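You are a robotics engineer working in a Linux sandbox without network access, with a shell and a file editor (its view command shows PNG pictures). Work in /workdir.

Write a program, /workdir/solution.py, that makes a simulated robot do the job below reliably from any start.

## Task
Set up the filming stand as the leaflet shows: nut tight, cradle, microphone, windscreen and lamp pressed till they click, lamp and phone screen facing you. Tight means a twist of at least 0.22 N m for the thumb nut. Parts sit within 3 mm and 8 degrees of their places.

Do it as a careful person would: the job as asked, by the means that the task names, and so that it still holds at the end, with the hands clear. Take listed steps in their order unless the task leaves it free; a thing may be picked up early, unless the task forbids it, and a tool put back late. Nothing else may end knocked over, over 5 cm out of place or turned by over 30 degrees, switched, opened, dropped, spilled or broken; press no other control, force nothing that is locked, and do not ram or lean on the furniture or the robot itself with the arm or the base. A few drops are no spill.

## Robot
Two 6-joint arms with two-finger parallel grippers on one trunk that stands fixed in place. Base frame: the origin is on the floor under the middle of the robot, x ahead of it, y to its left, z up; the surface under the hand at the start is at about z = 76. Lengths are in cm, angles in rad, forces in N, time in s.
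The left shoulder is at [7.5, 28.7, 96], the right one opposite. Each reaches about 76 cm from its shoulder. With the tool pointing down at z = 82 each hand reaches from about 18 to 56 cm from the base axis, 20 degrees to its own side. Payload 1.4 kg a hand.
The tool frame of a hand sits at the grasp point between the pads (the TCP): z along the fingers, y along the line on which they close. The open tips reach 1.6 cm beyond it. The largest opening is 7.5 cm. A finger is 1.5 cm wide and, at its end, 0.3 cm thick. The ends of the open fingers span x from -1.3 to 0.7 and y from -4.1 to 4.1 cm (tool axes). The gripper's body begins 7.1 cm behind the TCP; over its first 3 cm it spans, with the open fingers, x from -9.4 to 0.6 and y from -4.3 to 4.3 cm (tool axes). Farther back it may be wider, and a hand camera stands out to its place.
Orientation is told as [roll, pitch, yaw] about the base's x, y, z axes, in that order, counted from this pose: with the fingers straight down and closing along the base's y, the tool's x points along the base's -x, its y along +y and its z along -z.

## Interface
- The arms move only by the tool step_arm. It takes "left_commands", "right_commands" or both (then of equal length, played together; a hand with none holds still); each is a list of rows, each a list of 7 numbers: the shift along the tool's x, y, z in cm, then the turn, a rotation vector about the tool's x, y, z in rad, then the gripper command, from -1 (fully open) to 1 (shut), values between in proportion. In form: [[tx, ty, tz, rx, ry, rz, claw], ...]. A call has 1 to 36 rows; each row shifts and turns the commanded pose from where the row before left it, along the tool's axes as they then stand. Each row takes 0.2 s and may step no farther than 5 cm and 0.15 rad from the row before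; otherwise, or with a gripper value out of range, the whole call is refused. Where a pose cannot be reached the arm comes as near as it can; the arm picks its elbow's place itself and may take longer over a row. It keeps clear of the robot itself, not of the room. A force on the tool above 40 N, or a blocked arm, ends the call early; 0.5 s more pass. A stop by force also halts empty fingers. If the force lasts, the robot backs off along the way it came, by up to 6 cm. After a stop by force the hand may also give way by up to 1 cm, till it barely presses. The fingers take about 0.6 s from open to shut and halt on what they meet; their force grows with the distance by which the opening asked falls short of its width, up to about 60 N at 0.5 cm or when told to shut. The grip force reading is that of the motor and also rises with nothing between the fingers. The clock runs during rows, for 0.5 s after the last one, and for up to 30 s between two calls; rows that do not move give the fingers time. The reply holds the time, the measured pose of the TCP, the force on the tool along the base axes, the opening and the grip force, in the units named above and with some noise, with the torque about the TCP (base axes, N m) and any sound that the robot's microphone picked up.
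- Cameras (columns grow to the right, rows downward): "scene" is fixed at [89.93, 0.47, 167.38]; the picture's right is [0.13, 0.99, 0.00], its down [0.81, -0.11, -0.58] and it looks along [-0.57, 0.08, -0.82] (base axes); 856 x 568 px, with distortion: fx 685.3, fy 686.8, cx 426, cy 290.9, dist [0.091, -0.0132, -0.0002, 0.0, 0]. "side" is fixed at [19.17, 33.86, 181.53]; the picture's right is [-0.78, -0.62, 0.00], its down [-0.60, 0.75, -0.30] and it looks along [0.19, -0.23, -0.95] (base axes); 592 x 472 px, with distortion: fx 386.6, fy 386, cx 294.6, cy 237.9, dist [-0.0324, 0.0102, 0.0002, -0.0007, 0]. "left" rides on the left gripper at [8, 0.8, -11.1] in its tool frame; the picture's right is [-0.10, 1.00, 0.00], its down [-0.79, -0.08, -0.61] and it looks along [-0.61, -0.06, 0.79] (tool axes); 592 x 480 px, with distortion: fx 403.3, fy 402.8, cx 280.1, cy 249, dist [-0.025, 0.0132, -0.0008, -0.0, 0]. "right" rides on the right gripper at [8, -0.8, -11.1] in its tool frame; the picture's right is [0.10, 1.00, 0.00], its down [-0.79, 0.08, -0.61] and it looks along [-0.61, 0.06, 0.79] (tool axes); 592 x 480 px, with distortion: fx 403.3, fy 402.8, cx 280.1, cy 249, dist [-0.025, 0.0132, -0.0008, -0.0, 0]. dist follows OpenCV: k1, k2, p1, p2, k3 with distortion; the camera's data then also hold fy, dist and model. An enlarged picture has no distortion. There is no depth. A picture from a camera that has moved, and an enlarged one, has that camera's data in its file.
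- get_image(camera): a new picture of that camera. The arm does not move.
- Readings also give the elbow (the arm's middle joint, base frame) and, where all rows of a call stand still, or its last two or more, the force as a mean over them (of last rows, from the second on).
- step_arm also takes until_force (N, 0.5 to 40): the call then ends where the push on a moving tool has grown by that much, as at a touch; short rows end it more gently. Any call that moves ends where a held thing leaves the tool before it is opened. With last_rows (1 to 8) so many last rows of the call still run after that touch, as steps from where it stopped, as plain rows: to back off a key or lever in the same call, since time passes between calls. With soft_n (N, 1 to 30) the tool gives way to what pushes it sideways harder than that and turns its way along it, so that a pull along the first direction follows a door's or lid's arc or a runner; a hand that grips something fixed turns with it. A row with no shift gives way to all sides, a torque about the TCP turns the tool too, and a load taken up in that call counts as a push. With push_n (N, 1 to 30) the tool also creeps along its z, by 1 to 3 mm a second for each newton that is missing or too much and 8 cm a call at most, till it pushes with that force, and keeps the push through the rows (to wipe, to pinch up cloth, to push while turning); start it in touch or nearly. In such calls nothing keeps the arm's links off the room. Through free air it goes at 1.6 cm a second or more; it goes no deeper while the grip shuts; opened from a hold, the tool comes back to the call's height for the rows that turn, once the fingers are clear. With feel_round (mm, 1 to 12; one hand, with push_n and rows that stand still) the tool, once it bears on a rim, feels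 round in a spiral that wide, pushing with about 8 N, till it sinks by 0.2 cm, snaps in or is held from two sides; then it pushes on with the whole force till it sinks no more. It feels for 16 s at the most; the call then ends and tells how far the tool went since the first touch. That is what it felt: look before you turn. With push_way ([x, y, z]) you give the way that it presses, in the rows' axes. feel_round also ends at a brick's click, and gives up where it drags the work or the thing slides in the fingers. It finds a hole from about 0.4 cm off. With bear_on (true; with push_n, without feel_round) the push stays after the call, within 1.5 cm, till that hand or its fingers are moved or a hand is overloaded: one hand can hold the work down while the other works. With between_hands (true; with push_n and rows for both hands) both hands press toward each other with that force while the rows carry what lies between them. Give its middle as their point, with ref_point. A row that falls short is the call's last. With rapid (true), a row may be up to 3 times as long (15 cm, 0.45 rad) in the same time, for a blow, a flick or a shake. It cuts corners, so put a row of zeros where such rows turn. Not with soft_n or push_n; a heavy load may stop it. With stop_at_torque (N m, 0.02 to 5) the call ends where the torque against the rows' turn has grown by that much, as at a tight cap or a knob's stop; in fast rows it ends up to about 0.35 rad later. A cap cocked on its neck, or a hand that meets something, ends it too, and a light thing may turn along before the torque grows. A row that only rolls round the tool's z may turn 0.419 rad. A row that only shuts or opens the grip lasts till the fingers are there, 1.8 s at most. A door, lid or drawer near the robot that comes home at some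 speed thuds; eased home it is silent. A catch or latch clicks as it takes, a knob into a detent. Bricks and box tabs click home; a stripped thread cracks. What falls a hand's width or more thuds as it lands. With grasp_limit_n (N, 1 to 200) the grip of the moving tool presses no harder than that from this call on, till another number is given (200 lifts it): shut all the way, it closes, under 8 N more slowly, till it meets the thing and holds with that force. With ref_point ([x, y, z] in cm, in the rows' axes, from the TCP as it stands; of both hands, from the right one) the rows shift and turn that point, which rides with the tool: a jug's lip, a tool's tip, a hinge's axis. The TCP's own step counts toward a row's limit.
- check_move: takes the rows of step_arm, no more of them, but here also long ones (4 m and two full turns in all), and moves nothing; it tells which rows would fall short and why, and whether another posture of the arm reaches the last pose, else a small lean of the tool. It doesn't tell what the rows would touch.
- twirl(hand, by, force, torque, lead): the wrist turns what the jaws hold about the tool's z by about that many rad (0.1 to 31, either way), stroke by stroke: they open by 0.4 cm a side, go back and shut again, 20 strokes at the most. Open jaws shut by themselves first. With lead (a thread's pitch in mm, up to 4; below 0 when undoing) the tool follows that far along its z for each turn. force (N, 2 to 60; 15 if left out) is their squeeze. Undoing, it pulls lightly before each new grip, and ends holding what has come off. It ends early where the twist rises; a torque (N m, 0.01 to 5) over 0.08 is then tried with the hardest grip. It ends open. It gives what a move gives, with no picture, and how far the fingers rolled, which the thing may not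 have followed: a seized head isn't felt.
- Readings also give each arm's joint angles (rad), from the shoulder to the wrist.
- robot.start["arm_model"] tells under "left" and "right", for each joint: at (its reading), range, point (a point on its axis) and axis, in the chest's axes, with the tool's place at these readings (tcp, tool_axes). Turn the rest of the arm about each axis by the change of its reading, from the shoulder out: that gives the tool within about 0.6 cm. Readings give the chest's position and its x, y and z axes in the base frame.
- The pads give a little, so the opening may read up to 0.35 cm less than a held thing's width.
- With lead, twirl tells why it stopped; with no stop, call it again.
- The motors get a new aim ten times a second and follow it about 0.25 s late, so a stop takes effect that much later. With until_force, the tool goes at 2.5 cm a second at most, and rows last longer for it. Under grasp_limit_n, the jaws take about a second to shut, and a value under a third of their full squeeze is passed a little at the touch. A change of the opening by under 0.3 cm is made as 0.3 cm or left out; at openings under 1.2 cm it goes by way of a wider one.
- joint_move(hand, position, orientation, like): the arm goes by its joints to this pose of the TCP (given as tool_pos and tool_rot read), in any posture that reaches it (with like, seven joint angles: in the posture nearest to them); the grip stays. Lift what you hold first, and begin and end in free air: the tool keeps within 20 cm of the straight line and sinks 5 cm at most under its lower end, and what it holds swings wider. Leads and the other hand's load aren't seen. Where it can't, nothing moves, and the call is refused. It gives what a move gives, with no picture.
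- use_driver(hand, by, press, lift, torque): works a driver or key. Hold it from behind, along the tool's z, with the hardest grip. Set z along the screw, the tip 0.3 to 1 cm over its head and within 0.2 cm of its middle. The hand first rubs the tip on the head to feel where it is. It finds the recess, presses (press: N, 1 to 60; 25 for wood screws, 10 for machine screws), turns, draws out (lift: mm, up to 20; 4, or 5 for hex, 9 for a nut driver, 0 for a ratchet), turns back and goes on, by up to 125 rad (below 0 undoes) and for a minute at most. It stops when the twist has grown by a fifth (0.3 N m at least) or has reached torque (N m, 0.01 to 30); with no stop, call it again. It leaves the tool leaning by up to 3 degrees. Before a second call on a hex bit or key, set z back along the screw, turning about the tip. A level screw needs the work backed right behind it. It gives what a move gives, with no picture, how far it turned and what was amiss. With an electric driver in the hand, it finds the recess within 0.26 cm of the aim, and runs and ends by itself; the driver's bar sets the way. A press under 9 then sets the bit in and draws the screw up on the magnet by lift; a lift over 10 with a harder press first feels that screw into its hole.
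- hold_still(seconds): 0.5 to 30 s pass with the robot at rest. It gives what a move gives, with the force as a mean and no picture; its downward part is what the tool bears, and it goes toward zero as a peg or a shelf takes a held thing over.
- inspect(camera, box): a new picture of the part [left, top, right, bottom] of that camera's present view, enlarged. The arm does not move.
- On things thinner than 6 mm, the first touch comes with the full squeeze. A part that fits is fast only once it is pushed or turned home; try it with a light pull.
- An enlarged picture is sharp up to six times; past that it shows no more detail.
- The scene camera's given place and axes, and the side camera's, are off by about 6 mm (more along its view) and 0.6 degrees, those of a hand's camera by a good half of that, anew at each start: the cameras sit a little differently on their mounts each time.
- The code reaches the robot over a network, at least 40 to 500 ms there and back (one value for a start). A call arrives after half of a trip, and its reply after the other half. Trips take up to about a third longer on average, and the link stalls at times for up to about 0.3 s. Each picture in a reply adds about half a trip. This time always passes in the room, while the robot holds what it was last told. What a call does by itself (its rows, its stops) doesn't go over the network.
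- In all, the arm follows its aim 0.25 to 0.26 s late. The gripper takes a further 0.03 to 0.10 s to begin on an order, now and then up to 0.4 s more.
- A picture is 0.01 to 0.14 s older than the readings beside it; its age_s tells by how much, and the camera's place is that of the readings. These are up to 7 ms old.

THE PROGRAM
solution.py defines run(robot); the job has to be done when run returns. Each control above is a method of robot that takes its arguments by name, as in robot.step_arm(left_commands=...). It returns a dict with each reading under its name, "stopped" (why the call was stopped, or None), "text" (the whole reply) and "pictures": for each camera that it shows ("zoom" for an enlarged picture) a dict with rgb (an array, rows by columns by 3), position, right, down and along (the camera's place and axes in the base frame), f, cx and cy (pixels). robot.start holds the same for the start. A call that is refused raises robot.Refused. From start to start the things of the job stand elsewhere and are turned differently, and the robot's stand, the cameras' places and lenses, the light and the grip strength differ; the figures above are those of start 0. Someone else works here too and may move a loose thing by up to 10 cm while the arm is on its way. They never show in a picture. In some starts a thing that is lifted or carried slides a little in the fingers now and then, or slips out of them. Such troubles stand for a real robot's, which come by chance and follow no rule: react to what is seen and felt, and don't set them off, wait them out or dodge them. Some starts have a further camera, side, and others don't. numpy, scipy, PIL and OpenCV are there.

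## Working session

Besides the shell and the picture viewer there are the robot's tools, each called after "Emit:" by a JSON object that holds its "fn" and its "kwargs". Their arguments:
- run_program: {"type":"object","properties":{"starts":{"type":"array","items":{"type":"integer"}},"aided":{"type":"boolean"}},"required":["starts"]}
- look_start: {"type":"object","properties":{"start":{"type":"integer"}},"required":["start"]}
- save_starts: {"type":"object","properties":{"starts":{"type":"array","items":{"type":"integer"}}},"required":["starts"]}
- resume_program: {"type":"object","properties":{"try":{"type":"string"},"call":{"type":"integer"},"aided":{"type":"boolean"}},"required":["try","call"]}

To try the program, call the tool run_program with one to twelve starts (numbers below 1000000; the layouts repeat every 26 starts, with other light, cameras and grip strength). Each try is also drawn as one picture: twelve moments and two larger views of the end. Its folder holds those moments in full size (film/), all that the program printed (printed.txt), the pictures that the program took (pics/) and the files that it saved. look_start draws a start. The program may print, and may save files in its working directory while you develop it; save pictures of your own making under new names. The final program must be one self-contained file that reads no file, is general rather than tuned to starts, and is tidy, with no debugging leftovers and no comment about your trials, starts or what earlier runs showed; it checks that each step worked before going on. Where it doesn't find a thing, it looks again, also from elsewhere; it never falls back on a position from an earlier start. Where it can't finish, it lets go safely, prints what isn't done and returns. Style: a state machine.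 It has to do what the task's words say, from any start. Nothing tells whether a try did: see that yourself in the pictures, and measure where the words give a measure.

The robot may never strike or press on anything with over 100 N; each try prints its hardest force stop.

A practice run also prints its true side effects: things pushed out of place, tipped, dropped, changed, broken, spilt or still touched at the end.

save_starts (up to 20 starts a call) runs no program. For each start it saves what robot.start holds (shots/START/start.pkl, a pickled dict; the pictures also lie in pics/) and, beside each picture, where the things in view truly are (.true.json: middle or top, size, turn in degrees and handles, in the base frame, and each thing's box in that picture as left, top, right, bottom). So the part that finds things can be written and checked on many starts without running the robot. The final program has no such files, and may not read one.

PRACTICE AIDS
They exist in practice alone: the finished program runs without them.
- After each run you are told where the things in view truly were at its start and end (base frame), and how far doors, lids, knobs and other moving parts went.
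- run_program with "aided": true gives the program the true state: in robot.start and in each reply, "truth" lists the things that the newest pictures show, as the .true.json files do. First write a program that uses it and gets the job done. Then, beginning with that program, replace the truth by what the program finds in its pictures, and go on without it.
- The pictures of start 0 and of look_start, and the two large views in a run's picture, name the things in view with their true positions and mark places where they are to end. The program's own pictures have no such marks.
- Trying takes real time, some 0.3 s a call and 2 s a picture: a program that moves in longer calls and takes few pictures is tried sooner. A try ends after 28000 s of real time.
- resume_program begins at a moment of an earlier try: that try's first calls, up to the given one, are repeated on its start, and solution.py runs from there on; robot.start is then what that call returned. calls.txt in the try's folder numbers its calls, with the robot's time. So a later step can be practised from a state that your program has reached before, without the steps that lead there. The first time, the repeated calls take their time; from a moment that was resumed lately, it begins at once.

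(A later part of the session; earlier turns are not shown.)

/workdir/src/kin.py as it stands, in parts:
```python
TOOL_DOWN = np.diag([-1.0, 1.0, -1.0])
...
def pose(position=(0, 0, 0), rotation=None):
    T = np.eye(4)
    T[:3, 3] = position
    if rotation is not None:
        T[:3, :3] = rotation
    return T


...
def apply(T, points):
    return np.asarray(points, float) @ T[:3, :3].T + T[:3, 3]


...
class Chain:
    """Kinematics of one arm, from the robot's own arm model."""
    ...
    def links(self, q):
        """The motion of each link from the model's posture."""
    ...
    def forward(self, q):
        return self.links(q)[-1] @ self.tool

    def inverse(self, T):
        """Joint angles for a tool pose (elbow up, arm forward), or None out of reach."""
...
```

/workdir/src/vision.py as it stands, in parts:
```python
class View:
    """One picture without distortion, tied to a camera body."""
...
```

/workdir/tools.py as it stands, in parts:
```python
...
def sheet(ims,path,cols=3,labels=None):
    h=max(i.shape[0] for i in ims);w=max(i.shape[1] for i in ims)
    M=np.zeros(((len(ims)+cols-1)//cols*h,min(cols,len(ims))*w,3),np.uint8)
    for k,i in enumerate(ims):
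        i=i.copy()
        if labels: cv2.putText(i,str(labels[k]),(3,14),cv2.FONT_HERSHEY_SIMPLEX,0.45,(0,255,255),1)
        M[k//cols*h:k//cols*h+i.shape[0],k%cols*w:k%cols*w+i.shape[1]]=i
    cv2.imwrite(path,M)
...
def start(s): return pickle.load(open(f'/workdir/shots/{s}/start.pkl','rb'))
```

```bash
cd /workdir && cat > t9.py <<'E'
exec(open('tools.py').read())
def Tread(r,h): return pose(r[h+'_tool_pos'],Rotation.from_euler('xyz',r[h+'_tool_rot']).as_matrix()@TOOL_DOWN)
H=pickle.load(open('runs/011_start12/hist.pkl','rb')); st=start(12)
ch=Chain(st['arm_model']['right'],np.array(st['chest position']))
q0=None
for e in H[:76]:
    T=Tread(e['read'],'right'); q=ch.inverse(T); c=ch.inverse(e['cmd']); qr=np.array(e['read']['right_joint angles'])[Chain.USED]
    if q0 is None: q0=q; print('fk err',(ch.forward(qr)-T)[:3,3],np.degrees(q-qr))
    print(e['tag'],np.degrees(c-q0).round(2),'|',np.degrees(q-q0).round(2),'|',np.degrees(c-q).round(2))
E
python3 t9.py
```

```text
fk err [0.01 0.03 0.04] [-0.01  0.04  0.04 -0.03  0.06  0.02]
start [-0.3  -0.5  -0.95  0.95 -0.28  0.37] | [0. 0. 0. 0. 0. 0.] | [-0.3  -0.5  -0.95  0.95 -0.28  0.37]
step0 [-0.39 -0.33 -1.15  0.96 -0.32  0.28] | [ 0.02  0.   -0.21  0.21  0.01  0.01] | [-0.41 -0.33 -0.95  0.76 -0.33  0.27]
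step0 [-0.49 -0.16 -1.35  0.98 -0.37  0.2 ] | [-0.3   0.03 -0.56  0.51 -0.21 -0.06] | [-0.19 -0.19 -0.79  0.47 -0.15  0.26]
step0 [-0.58  0.01 -1.56  1.   -0.41  0.12] | [-0.32  0.05 -0.56  0.51 -0.17  0.02] | [-0.25 -0.04 -1.    0.49 -0.24  0.1 ]
step0 [-0.67  0.18 -1.76  1.01 -0.45  0.03] | [-0.49  0.11 -0.92  0.54 -0.26 -0.03] | [-0.18  0.07 -0.84  0.47 -0.19  0.06]
step0 [-0.76  0.35 -1.96  1.03 -0.5  -0.05] | [-0.45  0.05 -1.05  0.49 -0.22 -0.03] | [-0.32  0.3  -0.91  0.54 -0.28 -0.02]
step0 [-0.85  0.52 -2.16  1.05 -0.54 -0.13] | [-0.68  0.08 -1.42  0.61 -0.33 -0.08] | [-0.17  0.45 -0.75  0.44 -0.21 -0.05]
step0 [-0.94  0.69 -2.37  1.07 -0.58 -0.21] | [-0.76  0.08 -1.55  0.6  -0.38 -0.08] | [-0.18  0.62 -0.82  0.47 -0.2  -0.13]
step0 [-0.85  0.52 -2.16  1.05 -0.54 -0.13] | [-0.75  0.08 -1.58  0.63 -0.38 -0.07] | [-0.1   0.44 -0.59  0.42 -0.16 -0.06]
step0 [-0.76  0.35 -1.96  1.03 -0.5  -0.05] | [-0.74  0.06 -1.56  0.62 -0.37 -0.06] | [-0.02  0.29 -0.4   0.4  -0.12  0.01]
step0 [-0.67  0.18 -1.76  1.01 -0.45  0.03] | [-0.56 -0.01 -1.48  0.52 -0.3  -0.02] | [-0.11  0.19 -0.27  0.49 -0.15  0.06]
step0 [-0.58  0.01 -1.56  1.   -0.41  0.12] | [-0.67  0.08 -1.6   0.67 -0.34  0.  ] | [ 0.09 -0.07  0.05  0.33 -0.07  0.11]
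step0 [-0.49 -0.16 -1.35  0.98 -0.37  0.2 ] | [-0.6  -0.01 -1.48  0.51 -0.32 -0.06] | [ 0.12 -0.15  0.12  0.47 -0.04  0.26]
step0 [-0.39 -0.33 -1.15  0.96 -0.32  0.28] | [-0.52  0.07 -1.38  0.69 -0.34 -0.02] | [ 0.13 -0.4   0.23  0.27  0.02  0.3 ]
step0 [-0.3  -0.5  -0.95  0.95 -0.28  0.37] | [-0.52  0.08 -1.37  0.67 -0.34 -0.02] | [ 0.22 -0.58  0.41  0.28  0.06  0.38]
step0 [-0.21 -0.67 -0.75  0.94 -0.23  0.45] | [-0.46 -0.2  -0.84  0.5  -0.33  0.05] | [ 0.25 -0.47  0.09  0.44  0.1   0.4 ]
step0 [-0.11 -0.84 -0.55  0.92 -0.19  0.53] | [-0.37 -0.21 -0.91  0.61 -0.23  0.23] | [ 0.25 -0.63  0.36  0.31  0.04  0.3 ]
step0 [-0.02 -1.01 -0.36  0.91 -0.15  0.62] | [-0.38 -0.51 -0.57  0.53 -0.35  0.21] | [ 0.37 -0.5   0.21  0.38  0.2   0.41]
step0 [ 0.08 -1.18 -0.16  0.9  -0.1   0.71] | [-0.2  -0.69 -0.22  0.58 -0.39  0.31] | [ 0.28 -0.49  0.06  0.32  0.29  0.39]
step0 [ 0.17 -1.35  0.04  0.89 -0.06  0.79] | [-0.11 -0.98 -0.15  0.53 -0.31  0.44] | [ 0.28 -0.37  0.19  0.36  0.25  0.35]
step0 [ 0.08 -1.18 -0.16  0.9  -0.1   0.71] | [-0.14 -0.96 -0.2   0.6  -0.34  0.43] | [ 0.21 -0.22  0.04  0.3   0.24  0.28]
step0 [-0.02 -1.01 -0.36  0.91 -0.15  0.62] | [-0.18 -0.96 -0.19  0.6  -0.36  0.39] | [ 0.16 -0.05 -0.17  0.32  0.22  0.23]
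step0 [-0.11 -0.84 -0.55  0.92 -0.19  0.53] | [-0.22 -0.94 -0.2   0.58 -0.35  0.4 ] | [ 0.11  0.1  -0.36  0.35  0.16  0.13]
step0 [-0.21 -0.67 -0.75  0.94 -0.23  0.45] | [-0.29 -0.97 -0.16  0.56 -0.39  0.34] | [ 0.08  0.3  -0.59  0.38  0.15  0.11]
step0 [-0.3  -0.5  -0.95  0.95 -0.28  0.37] | [-0.3  -0.95 -0.16  0.57 -0.31  0.48] | [ 0.01  0.45 -0.79  0.38  0.03 -0.11]
step1 [-0.15 -0.39 -1.09  1.   -0.21  0.5 ] | [-0.14 -0.97 -0.14  0.57 -0.29  0.52] | [-0.01  0.58 -0.95  0.43  0.08 -0.02]
step1 [-0.   -0.27 -1.23  1.05 -0.14  0.63] | [-0.22 -0.91 -0.39  0.69 -0.33  0.39] | [ 0.22  0.63 -0.84  0.37  0.2   0.24]
step1 [ 0.15 -0.16 -1.37  1.1  -0.07  0.77] | [-0.12 -0.85 -0.51  0.61 -0.38  0.41] | [ 0.26  0.69 -0.86  0.49  0.31  0.36]
step1 [ 0.29 -0.05 -1.51  1.15  0.    0.9 ] | [-0.04 -0.86 -0.53  0.66 -0.32  0.52] | [ 0.34  0.81 -0.98  0.49  0.32  0.38]
step1 [ 0.44  0.07 -1.65  1.21  0.07  1.03] | [ 0.1  -0.71 -0.71  0.6  -0.24  0.67] | [ 0.35  0.78 -0.93  0.6   0.31  0.36]
step1 [ 0.59  0.18 -1.79  1.26  0.14  1.16] | [ 0.11 -0.61 -0.91  0.64 -0.37  0.62] | [ 0.48  0.79 -0.88  0.62  0.51  0.54]
step1 [ 0.73  0.3  -1.93  1.31  0.21  1.3 ] | [ 0.32 -0.4  -1.19  0.75 -0.27  0.82] | [ 0.41  0.7  -0.75  0.56  0.48  0.48]
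step1 [ 0.59  0.18 -1.79  1.26  0.14  1.16] | [ 0.32 -0.41 -1.2   0.77 -0.27  0.82] | [ 0.26  0.59 -0.59  0.49  0.41  0.35]
step1 [ 0.44  0.07 -1.65  1.21  0.07  1.03] | [ 0.31 -0.42 -1.19  0.77 -0.28  0.81] | [ 0.13  0.49 -0.46  0.44  0.35  0.23]
step1 [ 0.29 -0.05 -1.51  1.15  0.    0.9 ] | [ 0.23 -0.44 -1.18  0.77 -0.31  0.74] | [ 0.06  0.39 -0.33  0.38  0.32  0.16]
step1 [ 0.15 -0.16 -1.37  1.1  -0.07  0.77] | [ 0.15 -0.43 -1.14  0.73 -0.3   0.77] | [-0.01  0.27 -0.23  0.37  0.23 -0.  ]
step1 [-0.   -0.27 -1.23  1.05 -0.14  0.63] | [ 0.07 -0.44 -1.16  0.76 -0.28  0.79] | [-0.07  0.17 -0.07  0.29  0.15 -0.16]
step1 [-0.15 -0.39 -1.09  1.   -0.21  0.5 ] | [ 0.   -0.42 -1.13  0.7  -0.31  0.74] | [-0.15  0.03  0.04  0.3   0.11 -0.24]
step1 [-0.3  -0.5  -0.95  0.95 -0.28  0.37] | [-0.06 -0.37 -1.2   0.82 -0.38  0.7 ] | [-0.24 -0.13  0.25  0.13  0.11 -0.33]
step1 [-0.45 -0.61 -0.82  0.9  -0.35  0.23] | [-0.32 -0.48 -1.02  0.77 -0.34  0.58] | [-0.13 -0.13  0.21  0.13 -0.01 -0.35]
step1 [-0.6  -0.72 -0.68  0.85 -0.42  0.1 ] | [-0.35 -0.42 -1.05  0.77 -0.25  0.55] | [-0.24 -0.3   0.37  0.08 -0.17 -0.46]
step1 [-0.75 -0.84 -0.54  0.8  -0.49 -0.04] | [-0.61 -0.41 -0.78  0.86 -0.4   0.31] | [-0.14 -0.43  0.23 -0.06 -0.1  -0.35]
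step1 [-0.9  -0.95 -0.41  0.75 -0.56 -0.17] | [-0.69 -0.52 -0.57  0.79 -0.33  0.24] | [-0.21 -0.43  0.16 -0.04 -0.24 -0.41]
step1 [-1.05 -1.06 -0.28  0.7  -0.63 -0.31] | [-0.85 -0.66 -0.4   0.74 -0.4   0.1 ] | [-0.21 -0.4   0.13 -0.03 -0.23 -0.41]
step1 [-0.9  -0.95 -0.41  0.75 -0.56 -0.17] | [-0.81 -0.65 -0.41  0.75 -0.38  0.14] | [-0.09 -0.29  0.    0.01 -0.18 -0.31]
step1 [-0.75 -0.84 -0.54  0.8  -0.49 -0.04] | [-0.71 -0.63 -0.38  0.71 -0.36  0.17] | [-0.04 -0.2  -0.16  0.09 -0.13 -0.21]
step1 [-0.6  -0.72 -0.68  0.85 -0.42  0.1 ] | [-0.7  -0.62 -0.4   0.71 -0.36  0.18] | [ 0.1  -0.1  -0.28  0.14 -0.06 -0.09]
step1 [-0.45 -0.61 -0.82  0.9  -0.35  0.23] | [-0.56 -0.61 -0.44  0.74 -0.35  0.2 ] | [ 0.11 -0.01 -0.37  0.16 -0.    0.03]
step1 [-0.3  -0.5  -0.95  0.95 -0.28  0.37] | [-0.52 -0.6  -0.45  0.73 -0.38  0.13] | [ 0.22  0.1  -0.5   0.22  0.1   0.23]
step2 [-0.3  -0.6  -1.09  1.18 -0.28  0.37] | [-0.55 -0.6  -0.47  0.77 -0.34  0.21] | [ 0.25  0.01 -0.62  0.41  0.06  0.15]
step2 [-0.3  -0.69 -1.23  1.42 -0.28  0.37] | [-0.55 -0.57 -0.55  0.91 -0.43  0.13] | [ 0.25 -0.13 -0.67  0.51  0.15  0.24]
step2 [-0.3  -0.79 -1.36  1.65 -0.28  0.37] | [-0.51 -0.63 -0.47  0.99 -0.32  0.18] | [ 0.21 -0.16 -0.89  0.66  0.05  0.18]
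step2 [-0.3  -0.88 -1.5   1.88 -0.28  0.37] | [-0.54 -0.62 -0.61  1.22 -0.37  0.18] | [ 0.24 -0.27 -0.9   0.67  0.1   0.19]
step2 [-0.3  -0.98 -1.64  2.12 -0.28  0.37] | [-0.57 -0.64 -0.72  1.44 -0.48  0.17] | [ 0.27 -0.34 -0.92  0.68  0.2   0.2 ]
step2 [-0.3  -1.07 -1.78  2.35 -0.28  0.37] | [-0.59 -0.63 -1.11  1.81 -0.49  0.15] | [ 0.29 -0.44 -0.67  0.54  0.21  0.22]
step2 [-0.3  -1.16 -1.92  2.58 -0.28  0.37] | [-0.5  -0.83 -1.05  1.99 -0.4   0.13] | [ 0.2  -0.33 -0.88  0.59  0.12  0.24]
step2 [-0.3  -1.07 -1.78  2.35 -0.28  0.37] | [-0.53 -0.81 -1.02  1.94 -0.41  0.11] | [ 0.23 -0.26 -0.76  0.41  0.13  0.26]
step2 [-0.3  -0.98 -1.64  2.12 -0.28  0.37] | [-0.51 -0.8  -1.04  1.96 -0.35  0.22] | [ 0.21 -0.18 -0.6   0.15  0.07  0.14]
step2 [-0.3  -0.88 -1.5   1.88 -0.28  0.37] | [-0.51 -0.79 -1.03  1.94 -0.35  0.22] | [ 0.21 -0.1  -0.47 -0.06  0.07  0.14]
step2 [-0.3  -0.79 -1.36  1.65 -0.28  0.37] | [-0.52 -0.75 -1.09  1.97 -0.35  0.22] | [ 0.22 -0.04 -0.27 -0.32  0.07  0.15]
step2 [-0.3  -0.69 -1.23  1.42 -0.28  0.37] | [-0.57 -0.7  -1.16  1.82 -0.47  0.09] | [ 0.27  0.01 -0.07 -0.4   0.19  0.27]
step2 [-0.3  -0.6  -1.09  1.18 -0.28  0.37] | [-0.51 -0.74 -1.11  1.64 -0.41  0.16] | [ 0.21  0.14  0.02 -0.45  0.14  0.2 ]
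step2 [-0.3  -0.5  -0.95  0.95 -0.28  0.37] | [-0.52 -0.68 -1.15  1.28 -0.36  0.19] | [ 0.22  0.18  0.2  -0.33  0.08  0.18]
step2 [-0.3  -0.4  -0.82  0.72 -0.28  0.37] | [-0.55 -0.69 -0.99  1.03 -0.46  0.15] | [ 0.25  0.29  0.17 -0.31  0.19  0.22]
step2 [-0.3  -0.3  -0.68  0.48 -0.28  0.37] | [-0.48 -0.71 -0.79  0.65 -0.33  0.22] | [ 0.18  0.4   0.11 -0.16  0.05  0.15]
step2 [-0.3  -0.2  -0.55  0.25 -0.28  0.37] | [-0.48 -0.68 -0.83  0.65 -0.33  0.22] | [ 0.18  0.48  0.28 -0.4   0.05  0.14]
step2 [-0.3  -0.1  -0.42  0.02 -0.28  0.37] | [-0.54 -0.72 -0.61  0.19 -0.44  0.11] | [ 0.24  0.62  0.2  -0.17  0.17  0.25]
step2 [-0.3   0.   -0.29 -0.22 -0.28  0.37] | [-0.54 -0.71 -0.49  0.06 -0.44  0.12] | [ 0.24  0.71  0.21 -0.28  0.16  0.25]
step2 [-0.3  -0.1  -0.42  0.02 -0.28  0.37] | [-0.59 -0.73 -0.47  0.05 -0.47  0.07] | [ 0.29  0.63  0.05 -0.04  0.19  0.3 ]
step2 [-0.3  -0.2  -0.55  0.25 -0.28  0.37] | [-0.55 -0.72 -0.48  0.06 -0.45  0.1 ] | [ 0.25  0.52 -0.07  0.19  0.17  0.26]
step2 [-0.3  -0.3  -0.68  0.48 -0.28  0.37] | [-0.54 -0.72 -0.51  0.09 -0.44  0.12] | [ 0.24  0.42 -0.18  0.4   0.16  0.25]
step2 [-0.3  -0.4  -0.82  0.72 -0.28  0.37] | [-0.51 -0.73 -0.49  0.11 -0.38  0.14] | [ 0.21  0.33 -0.32  0.61  0.1   0.23]
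step2 [-0.3  -0.5  -0.95  0.95 -0.28  0.37] | [-0.49 -0.74 -0.5   0.26 -0.35  0.18] | [ 0.19  0.24 -0.45  0.69  0.07  0.18]
hold [-0.3  -0.5  -0.95  0.95 -0.28  0.37] | [-0.49 -0.73 -0.49  0.24 -0.35  0.18] | [ 0.19  0.23 -0.46  0.71  0.07  0.18]
hold [-0.3  -0.5  -0.95  0.95 -0.28  0.37] | [-0.49 -0.73 -0.49  0.24 -0.35  0.18] | [ 0.19  0.23 -0.46  0.71  0.07  0.18]
hold [-0.3  -0.5  -0.95  0.95 -0.28  0.37] | [-0.49 -0.73 -0.49  0.24 -0.35  0.18] | [ 0.19  0.23 -0.46  0.71  0.07  0.18]
```

```bash
cd /workdir && cat > t9.py <<'E'
exec(open('tools.py').read())
def Tread(r,h): return pose(r[h+'_tool_pos'],Rotation.from_euler('xyz',r[h+'_tool_rot']).as_matrix()@TOOL_DOWN)
H=pickle.load(open('runs/011_start12/hist.pkl','rb')); st=start(12)
ch=Chain(st['arm_model']['right'],np.array(st['chest position']))
q0=None;D=[]
for i,e in enumerate(H[:76]):
    T=Tread(e['read'],'right'); q=ch.inverse(T); c=ch.inverse(e['cmd']); qr=np.array(e['read']['right_joint angles'])[Chain.USED]
    if q0 is None: q0=q
    D.append(np.r_[np.degrees(q-qr),(ch.forward(qr)-T)[:3,3]])
    if i<25: print(np.degrees(c-q0).round(2),'|',np.degrees(qr-q0).round(2),'|',D[-1][6:], e['read']['left_tool_pos'])
print(np.std(D,0),np.mean(D,0))
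print(H[3]['read']['text']); print(st['arm_model']['right'])
E
python3 t9.py
```

```text
[-0.3  -0.5  -0.95  0.95 -0.28  0.37] | [ 0.01 -0.04 -0.04  0.03 -0.06 -0.02] | [0.01 0.03 0.04] [20.04, 35.8, 100.71]
[-0.39 -0.33 -1.15  0.96 -0.32  0.28] | [-0.1  -0.04 -0.27  0.26 -0.06 -0.02] | [ 0.05 -0.04  0.05] [20.04, 35.8, 100.71]
[-0.49 -0.16 -1.35  0.98 -0.37  0.2 ] | [-0.28 -0.04 -0.56  0.43 -0.18 -0.02] | [0.04 0.03 0.06] [20.04, 35.8, 100.71]
[-0.58  0.01 -1.56  1.   -0.41  0.12] | [-0.28  0.08 -0.56  0.43 -0.18 -0.02] | [ 0.01  0.04 -0.  ] [20.04, 35.8, 100.71]
[-0.67  0.18 -1.76  1.01 -0.45  0.03] | [-0.51  0.08 -0.85  0.43 -0.29 -0.02] | [ 0.    0.   -0.01] [20.04, 35.8, 100.71]
[-0.76  0.35 -1.96  1.03 -0.5  -0.05] | [-0.51  0.08 -1.08  0.54 -0.29 -0.02] | [ 0.   -0.02 -0.01] [20.04, 35.8, 100.71]
[-0.85  0.52 -2.16  1.05 -0.54 -0.13] | [-0.68  0.08 -1.48  0.66 -0.35 -0.13] | [0.01 0.01 0.03] [20.04, 35.8, 100.71]
[-0.94  0.69 -2.37  1.07 -0.58 -0.21] | [-0.79  0.08 -1.53  0.66 -0.35 -0.13] | [-0.01 -0.05 -0.01] [20.04, 35.8, 100.71]
[-0.85  0.52 -2.16  1.05 -0.54 -0.13] | [-0.68  0.08 -1.53  0.54 -0.35 -0.13] | [-0.01  0.03 -0.01] [20.04, 35.8, 100.71]
[-0.76  0.35 -1.96  1.03 -0.5  -0.05] | [-0.68  0.08 -1.53  0.54 -0.35 -0.13] | [-0.    0.03 -0.01] [20.04, 35.8, 100.71]
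[-0.67  0.18 -1.76  1.01 -0.45  0.03] | [-0.62  0.08 -1.53  0.66 -0.35 -0.02] | [-0.02 -0.04 -0.04] [20.04, 35.8, 100.71]
[-0.58  0.01 -1.56  1.   -0.41  0.12] | [-0.68  0.08 -1.53  0.54 -0.35 -0.02] | [ 0.01  0.   -0.02] [20.04, 35.8, 100.71]
[-0.49 -0.16 -1.35  0.98 -0.37  0.2 ] | [-0.62 -0.04 -1.53  0.54 -0.35 -0.02] | [0.02 0.01 0.04] [20.04, 35.8, 100.71]
[-0.39 -0.33 -1.15  0.96 -0.32  0.28] | [-0.51 -0.04 -1.25  0.54 -0.35 -0.02] | [-0.01  0.01  0.02] [20.04, 35.8, 100.71]
[-0.3  -0.5  -0.95  0.95 -0.28  0.37] | [-0.51 -0.04 -1.25  0.54 -0.35 -0.02] | [-0.01  0.01  0.03] [20.04, 35.8, 100.71]
[-0.21 -0.67 -0.75  0.94 -0.23  0.45] | [-0.51 -0.21 -0.85  0.54 -0.35  0.1 ] | [-0.   -0.03  0.  ] [20.04, 35.8, 100.71]
[-0.11 -0.84 -0.55  0.92 -0.19  0.53] | [-0.39 -0.33 -0.85  0.54 -0.29  0.16] | [ 0.   -0.01  0.04] [20.04, 35.8, 100.71]
[-0.02 -1.01 -0.36  0.91 -0.15  0.62] | [-0.39 -0.55 -0.56  0.54 -0.29  0.16] | [ 0.01 -0.03  0.02] [20.04, 35.8, 100.71]
[ 0.08 -1.18 -0.16  0.9  -0.1   0.71] | [-0.22 -0.73 -0.16  0.54 -0.29  0.39] | [ 0.01 -0.04  0.  ] [20.04, 35.8, 100.71]
[ 0.17 -1.35  0.04  0.89 -0.06  0.79] | [-0.1  -1.01 -0.16  0.54 -0.29  0.5 ] | [0.   0.   0.02] [20.04, 35.8, 100.71]
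[ 0.08 -1.18 -0.16  0.9  -0.1   0.71] | [-0.1  -1.01 -0.16  0.54 -0.29  0.5 ] | [0.   0.01 0.02] [20.04, 35.8, 100.71]
[-0.02 -1.01 -0.36  0.91 -0.15  0.62] | [-0.1  -1.01 -0.16  0.54 -0.35  0.39] | [-0.01  0.04  0.02] [20.04, 35.8, 100.71]
[-0.11 -0.84 -0.55  0.92 -0.19  0.53] | [-0.22 -0.96 -0.16  0.54 -0.35  0.39] | [-0.   -0.01 -0.  ] [20.04, 35.8, 100.71]
[-0.21 -0.67 -0.75  0.94 -0.23  0.45] | [-0.28 -0.96 -0.16  0.54 -0.35  0.39] | [ 0.01  0.   -0.  ] [20.04, 35.8, 100.71]
[-0.3  -0.5  -0.95  0.95 -0.28  0.37] | [-0.28 -0.96 -0.16  0.54 -0.35  0.39] | [-0.    0.02  0.01] [20.04, 35.8, 100.71]
[0.05 0.04 0.06 0.06 0.06 0.05 0.02 0.03 0.03] [ 0.01  0.01 -0.01  0.02 -0.01  0.01  0.01 -0.01  0.  ]
clock: 92.0
left_tool_pos: [20.04, 35.8, 100.71]
left_tool_rot: [-0.01, -0.269, 0.178]
left_wrist_force: [-0.6, -0.3, -1.4]
left_ft_torque: [-0.04, -0.03, -0.01]
left_grip_width: 7.5
left_grasp_force: 0.0
left_joint angles: [-0.405, -0.527, 0.0, 2.087, 1.321, 1.501, -0.22]
left_elbow: [-4.39, 25.58, 118.8]
right_tool_pos: [37.91, -12.14, 87.52]
right_tool_rot: [-0.009, -0.516, 0.183]
right_wrist_force: [-0.9, 0.0, -1.5]
right_ft_torque: [0.01, -0.01, -0.01]
right_grip_width: 7.5
right_grasp_force: 0.1
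right_joint angles: [0.559, 0.173, 0.0, 2.103, 0.382, 1.761, 0.33]
right_elbow: [11.5, -26.5, 122.0]
right joints allow a turn about the tool's z of: [1.745, -2.443]
chest position: [-0.0, -0.01, 96.01]
chest axes: [[1.0, 0.0, 0.0], [0.0, 1.0, 0.0], [0.0, 0.0, 1.0]]
{'at': [0.21328, 0.13526, 0.0, 1.63572, 1.36921, 1.56329, 0.21188], 'range': [[-2.58309, 3.01942], [-1.53589, 2.05949], [0.0, 0.0], [0.03491, 3.05433], [-1.53589, 1.53589], [0.03491, 3.10669], [-2.05949, 2.05949]], 'point': [[6.0, -30.0, -4.09], [7.95, -29.57, 0.0], [7.95, -29.57, 0.0], [11.43, -28.82, 26.16], [36.07, -23.49, 27.17], [39.94, -22.65, 19.77], [36.08, -23.46, 16.24]], 'axis': [[0.0, 0.0, 1.0], [-0.2117, 0.9773, 0.0], [0.0, 0.0, 0.0], [-0.2117, 0.9773, 0.0], [-0.2117, 0.9773, 0.0], [-0.9773, -0.2117, -0.0014], [-0.0002, 0.0076, -1.0]], 'slides': [False, False, False, False, False, False, False], 'tcp': [31.67, -23.37, 3.14], 'tool_axes': [[-1.0, -0.0014, 0.0002], [-0.0014, 1.0, 0.0076], [-0.0002, 0.0076, -1.0]]}
```

```bash
cd /workdir && cat > t8.py <<'E'
exec(open('tools.py').read())
L=pickle.load(open('runs/011_start12/log.pkl','rb'))
def Tread(r,h): return pose(r[h+'_tool_pos'],Rotation.from_euler('xyz',r[h+'_tool_rot']).as_matrix()@TOOL_DOWN)
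ims=[]
for k in (2,8):
    v=View(L[k]['pic']); im=np.clip(255*(np.clip(v.rgb,0,255)/200)**0.55,0,255).astype(np.uint8)[180:,:,::-1].copy()
    im=cv2.resize(im,None,fx=2.5,fy=2.5,interpolation=cv2.INTER_CUBIC)
    ims.append(im)
sheet(ims,'v/a.png',1)
print(L[0]['pic']['position'],L[0]['pic']['right'])
H=pickle.load(open('runs/011_start12/hist.pkl','rb')); st=start(12)
ch=Chain(st['arm_model']['right'],np.array(st['chest position']))
for e in H[76:]:
    T=Tread(e['read'],'right'); q=ch.inverse(T); c=ch.inverse(e['cmd'])
    ls=ch.links(q); P=T[:3,3]; F=np.array(e['read']['right_wrist_force']); M=np.array(e['read']['right_ft_torque'])
    tau=[-(np.cross(l[:3,:3]@a,P-apply(l,p))@F/100+(l[:3,:3]@a)@M) for l,a,p in zip(ls,ch.axes,ch.points)]
    tf=[-(np.cross(l[:3,:3]@a,apply(T,[-.8,0,1.5])-apply(l,p))@F/100) for l,a,p in zip(ls,ch.axes,ch.points)]
    print(P,F,'tau',np.round(tau,2),'tipF',np.round(tf,2)[3:],'K*e',((c-q)*[80,80,80,10,10,10]).round(2))
E
python3 t8.py
```

```text
[ 27.   -15.33  96.26] [-0.43  0.9   0.02]
[45.49  0.01 82.3 ] [ 0.7 -0.8  4.4] tau [ 0.62  2.51  1.54  0.44 -0.04 -0.08] tipF [ 0.08 -0.19  0.04] K*e [ 0.34  1.63  1.71 -0.21 -0.06 -0.04]
[45.77 -0.04 81.64] [ 0.4 -1.7  2.2] tau [ 0.9   1.02  0.44 -0.08 -0.11 -0.06] tipF [-0.14 -0.29  0.06] K*e [ 0.57  2.33  1.47 -0.16 -0.11 -0.08]
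[45.79 -0.15 80.16] [ 1.4 -0.7  6.5] tau [ 0.86  3.15  1.78  0.14 -0.12 -0.12] tipF [ 0.28 -0.27  0.05] K*e [ 0.63  1.94  0.67 -0.05 -0.15 -0.09]
[45.78 -0.14 80.12] [1.6 0.1 8.3] tau [ 0.55  4.17  2.48  0.36 -0.07 -0.1 ] tipF [ 0.48 -0.17  0.03] K*e [ 0.61  3.01  1.76 -0.32 -0.15 -0.09]
[45.8  -0.15 80.09] [ 1.8 -0.2 12.7] tau [ 0.74  6.31  3.63  0.42 -0.12 -0.09] tipF [ 0.54 -0.25  0.04] K*e [ 0.64  4.13  2.77 -0.58 -0.15 -0.09]
[45.79 -0.14 80.05] [ 1.  -0.8 15.3] tau [ 0.77  7.24  3.84  0.04 -0.14 -0.1 ] tipF [ 0.33 -0.25  0.05] K*e [ 0.62  5.38  3.49 -0.83 -0.15 -0.09]
[45.77 -0.12 79.98] [-0.2 -0.5 17.3] tau [ 0.26  8.11  4.14 -0.1   0.06 -0.12] tipF [ 0.16 -0.08  0.02] K*e [ 0.58  6.71  3.97 -1.06 -0.15 -0.1 ]
[45.76 -0.11 79.93] [-0.5 -2.9 20.2] tau [ 1.12  9.24  4.39 -0.48 -0.2  -0.04] tipF [-0.23 -0.4   0.09] K*e [ 0.56  8.14  4.34 -1.28 -0.15 -0.1 ]
[45.18  0.1  81.6 ] [1.4 0.  0.9] tau [ 0.44  0.58  0.67  0.33 -0.14  0.  ] tipF [ 0.36 -0.16  0.02] K*e [ 0.27  1.22  0.51 -0.12  0.07 -0.05]
[45.21  0.17 80.69] [ 1.  -0.9 -0.1] tau [ 0.66 -0.04  0.02  0.01 -0.22  0.04] tipF [ 0.04 -0.24  0.05] K*e [ 0.27  1.23  0.88 -0.17  0.09 -0.05]
[45.4   0.29 80.08] [-0.8 -0.3  2.4] tau [-0.11  1.01  0.45  0.07  0.   -0.  ] tipF [ 0.1   0.02 -0.01] K*e [ 0.3   1.83  0.88 -0.13  0.08 -0.05]
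[45.75  0.6  80.  ] [-1.2 -1.9  4.1] tau [ 0.4   1.59  0.47 -0.06 -0.15  0.03] tipF [ 0.04 -0.18  0.04] K*e [ 0.21  3.14  1.23 -0.13  0.06 -0.07]
[46.31  1.02 79.93] [-2.5 -1.   6.9] tau [-0.37  2.92  1.23  0.21  0.09 -0.03] tipF [ 0.34  0.07 -0.02] K*e [ 0.23  4.23  1.57 -0.01  0.06 -0.06]
[46.87  1.49 79.87] [-3.2 -2.6  9.6] tau [ 0.05  4.04  1.57  0.26 -0.09  0.03] tipF [ 0.44 -0.11  0.02] K*e [ 0.19  5.28  1.88  0.14  0.05 -0.07]
[47.49  1.97 79.79] [-5.5 -3.9 12. ] tau [-0.15  4.95  1.52  0.17 -0.04  0.02] tipF [ 0.33 -0.07  0.01] K*e [ 0.14  6.28  1.89  0.37  0.03 -0.07]
[48.58  2.72 79.7 ] [-2.5 -3.2 10.5] tau [ 0.58  4.8   2.16  0.73 -0.24 -0.01] tipF [ 0.86 -0.29  0.04] K*e [ 0.12  6.37  2.19  0.91 -0.04 -0.08]
[45.29  0.19 81.7 ] [ 0.8 -0.2  1.5] tau [ 0.3   0.72  0.54  0.15 -0.14  0.03] tipF [ 0.22 -0.19  0.  ] K*e [ 0.36  1.06  1.14 -0.14  0.11  0.07]
[45.21  0.13 80.64] [0.3 0.4 0.7] tau [-0.11  0.34  0.31  0.1   0.03  0.04] tipF [ 0.17 -0.01 -0.02] K*e [ 0.37  1.2   0.75 -0.13  0.12  0.08]
[45.38  0.28 80.22] [ 0.  -0.5  2.2] tau [ 0.21  0.96  0.49  0.04 -0.16  0.03] tipF [ 0.09 -0.19  0.02] K*e [ 0.34  2.04  1.04 -0.17  0.11  0.08]
[45.69  0.45 80.16] [-1.  -0.2  4.3] tau [-0.24  1.85  0.89  0.04 -0.07  0.04] tipF [ 0.15 -0.16  0.01] K*e [ 0.31  3.38  1.52 -0.24  0.04  0.06]
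[46.16  0.72 80.1 ] [-2.3  0.3  7.9] tau [-0.81  3.51  1.77  0.21 -0.08  0.  ] tipF [ 0.35 -0.16 -0.01] K*e [ 0.24  4.6   1.91 -0.21 -0.06  0.06]
[46.58  0.94 80.04] [-3.5 -3.  10.5] tau [ 0.18  4.3   1.49 -0.25 -0.56  0.13] tipF [-0.09 -0.68  0.11] K*e [ 0.13  5.92  2.09 -0.18 -0.18  0.08]
[47.07  1.29 79.96] [-4.8 -2.9 14.6] tau [-0.32  6.26  2.5  -0.01 -0.62  0.17] tipF [ 0.17 -0.81  0.1 ] K*e [-0.1   7.01  2.46 -0.12 -0.32  0.07]
[47.65  1.69 79.9 ] [-6.  -3.2 17.3] tau [-0.55  7.54  3.05  0.14 -0.74  0.15] tipF [ 0.33 -0.94  0.1 ] K*e [-0.36  8.15  2.46  0.06 -0.48  0.12]
```

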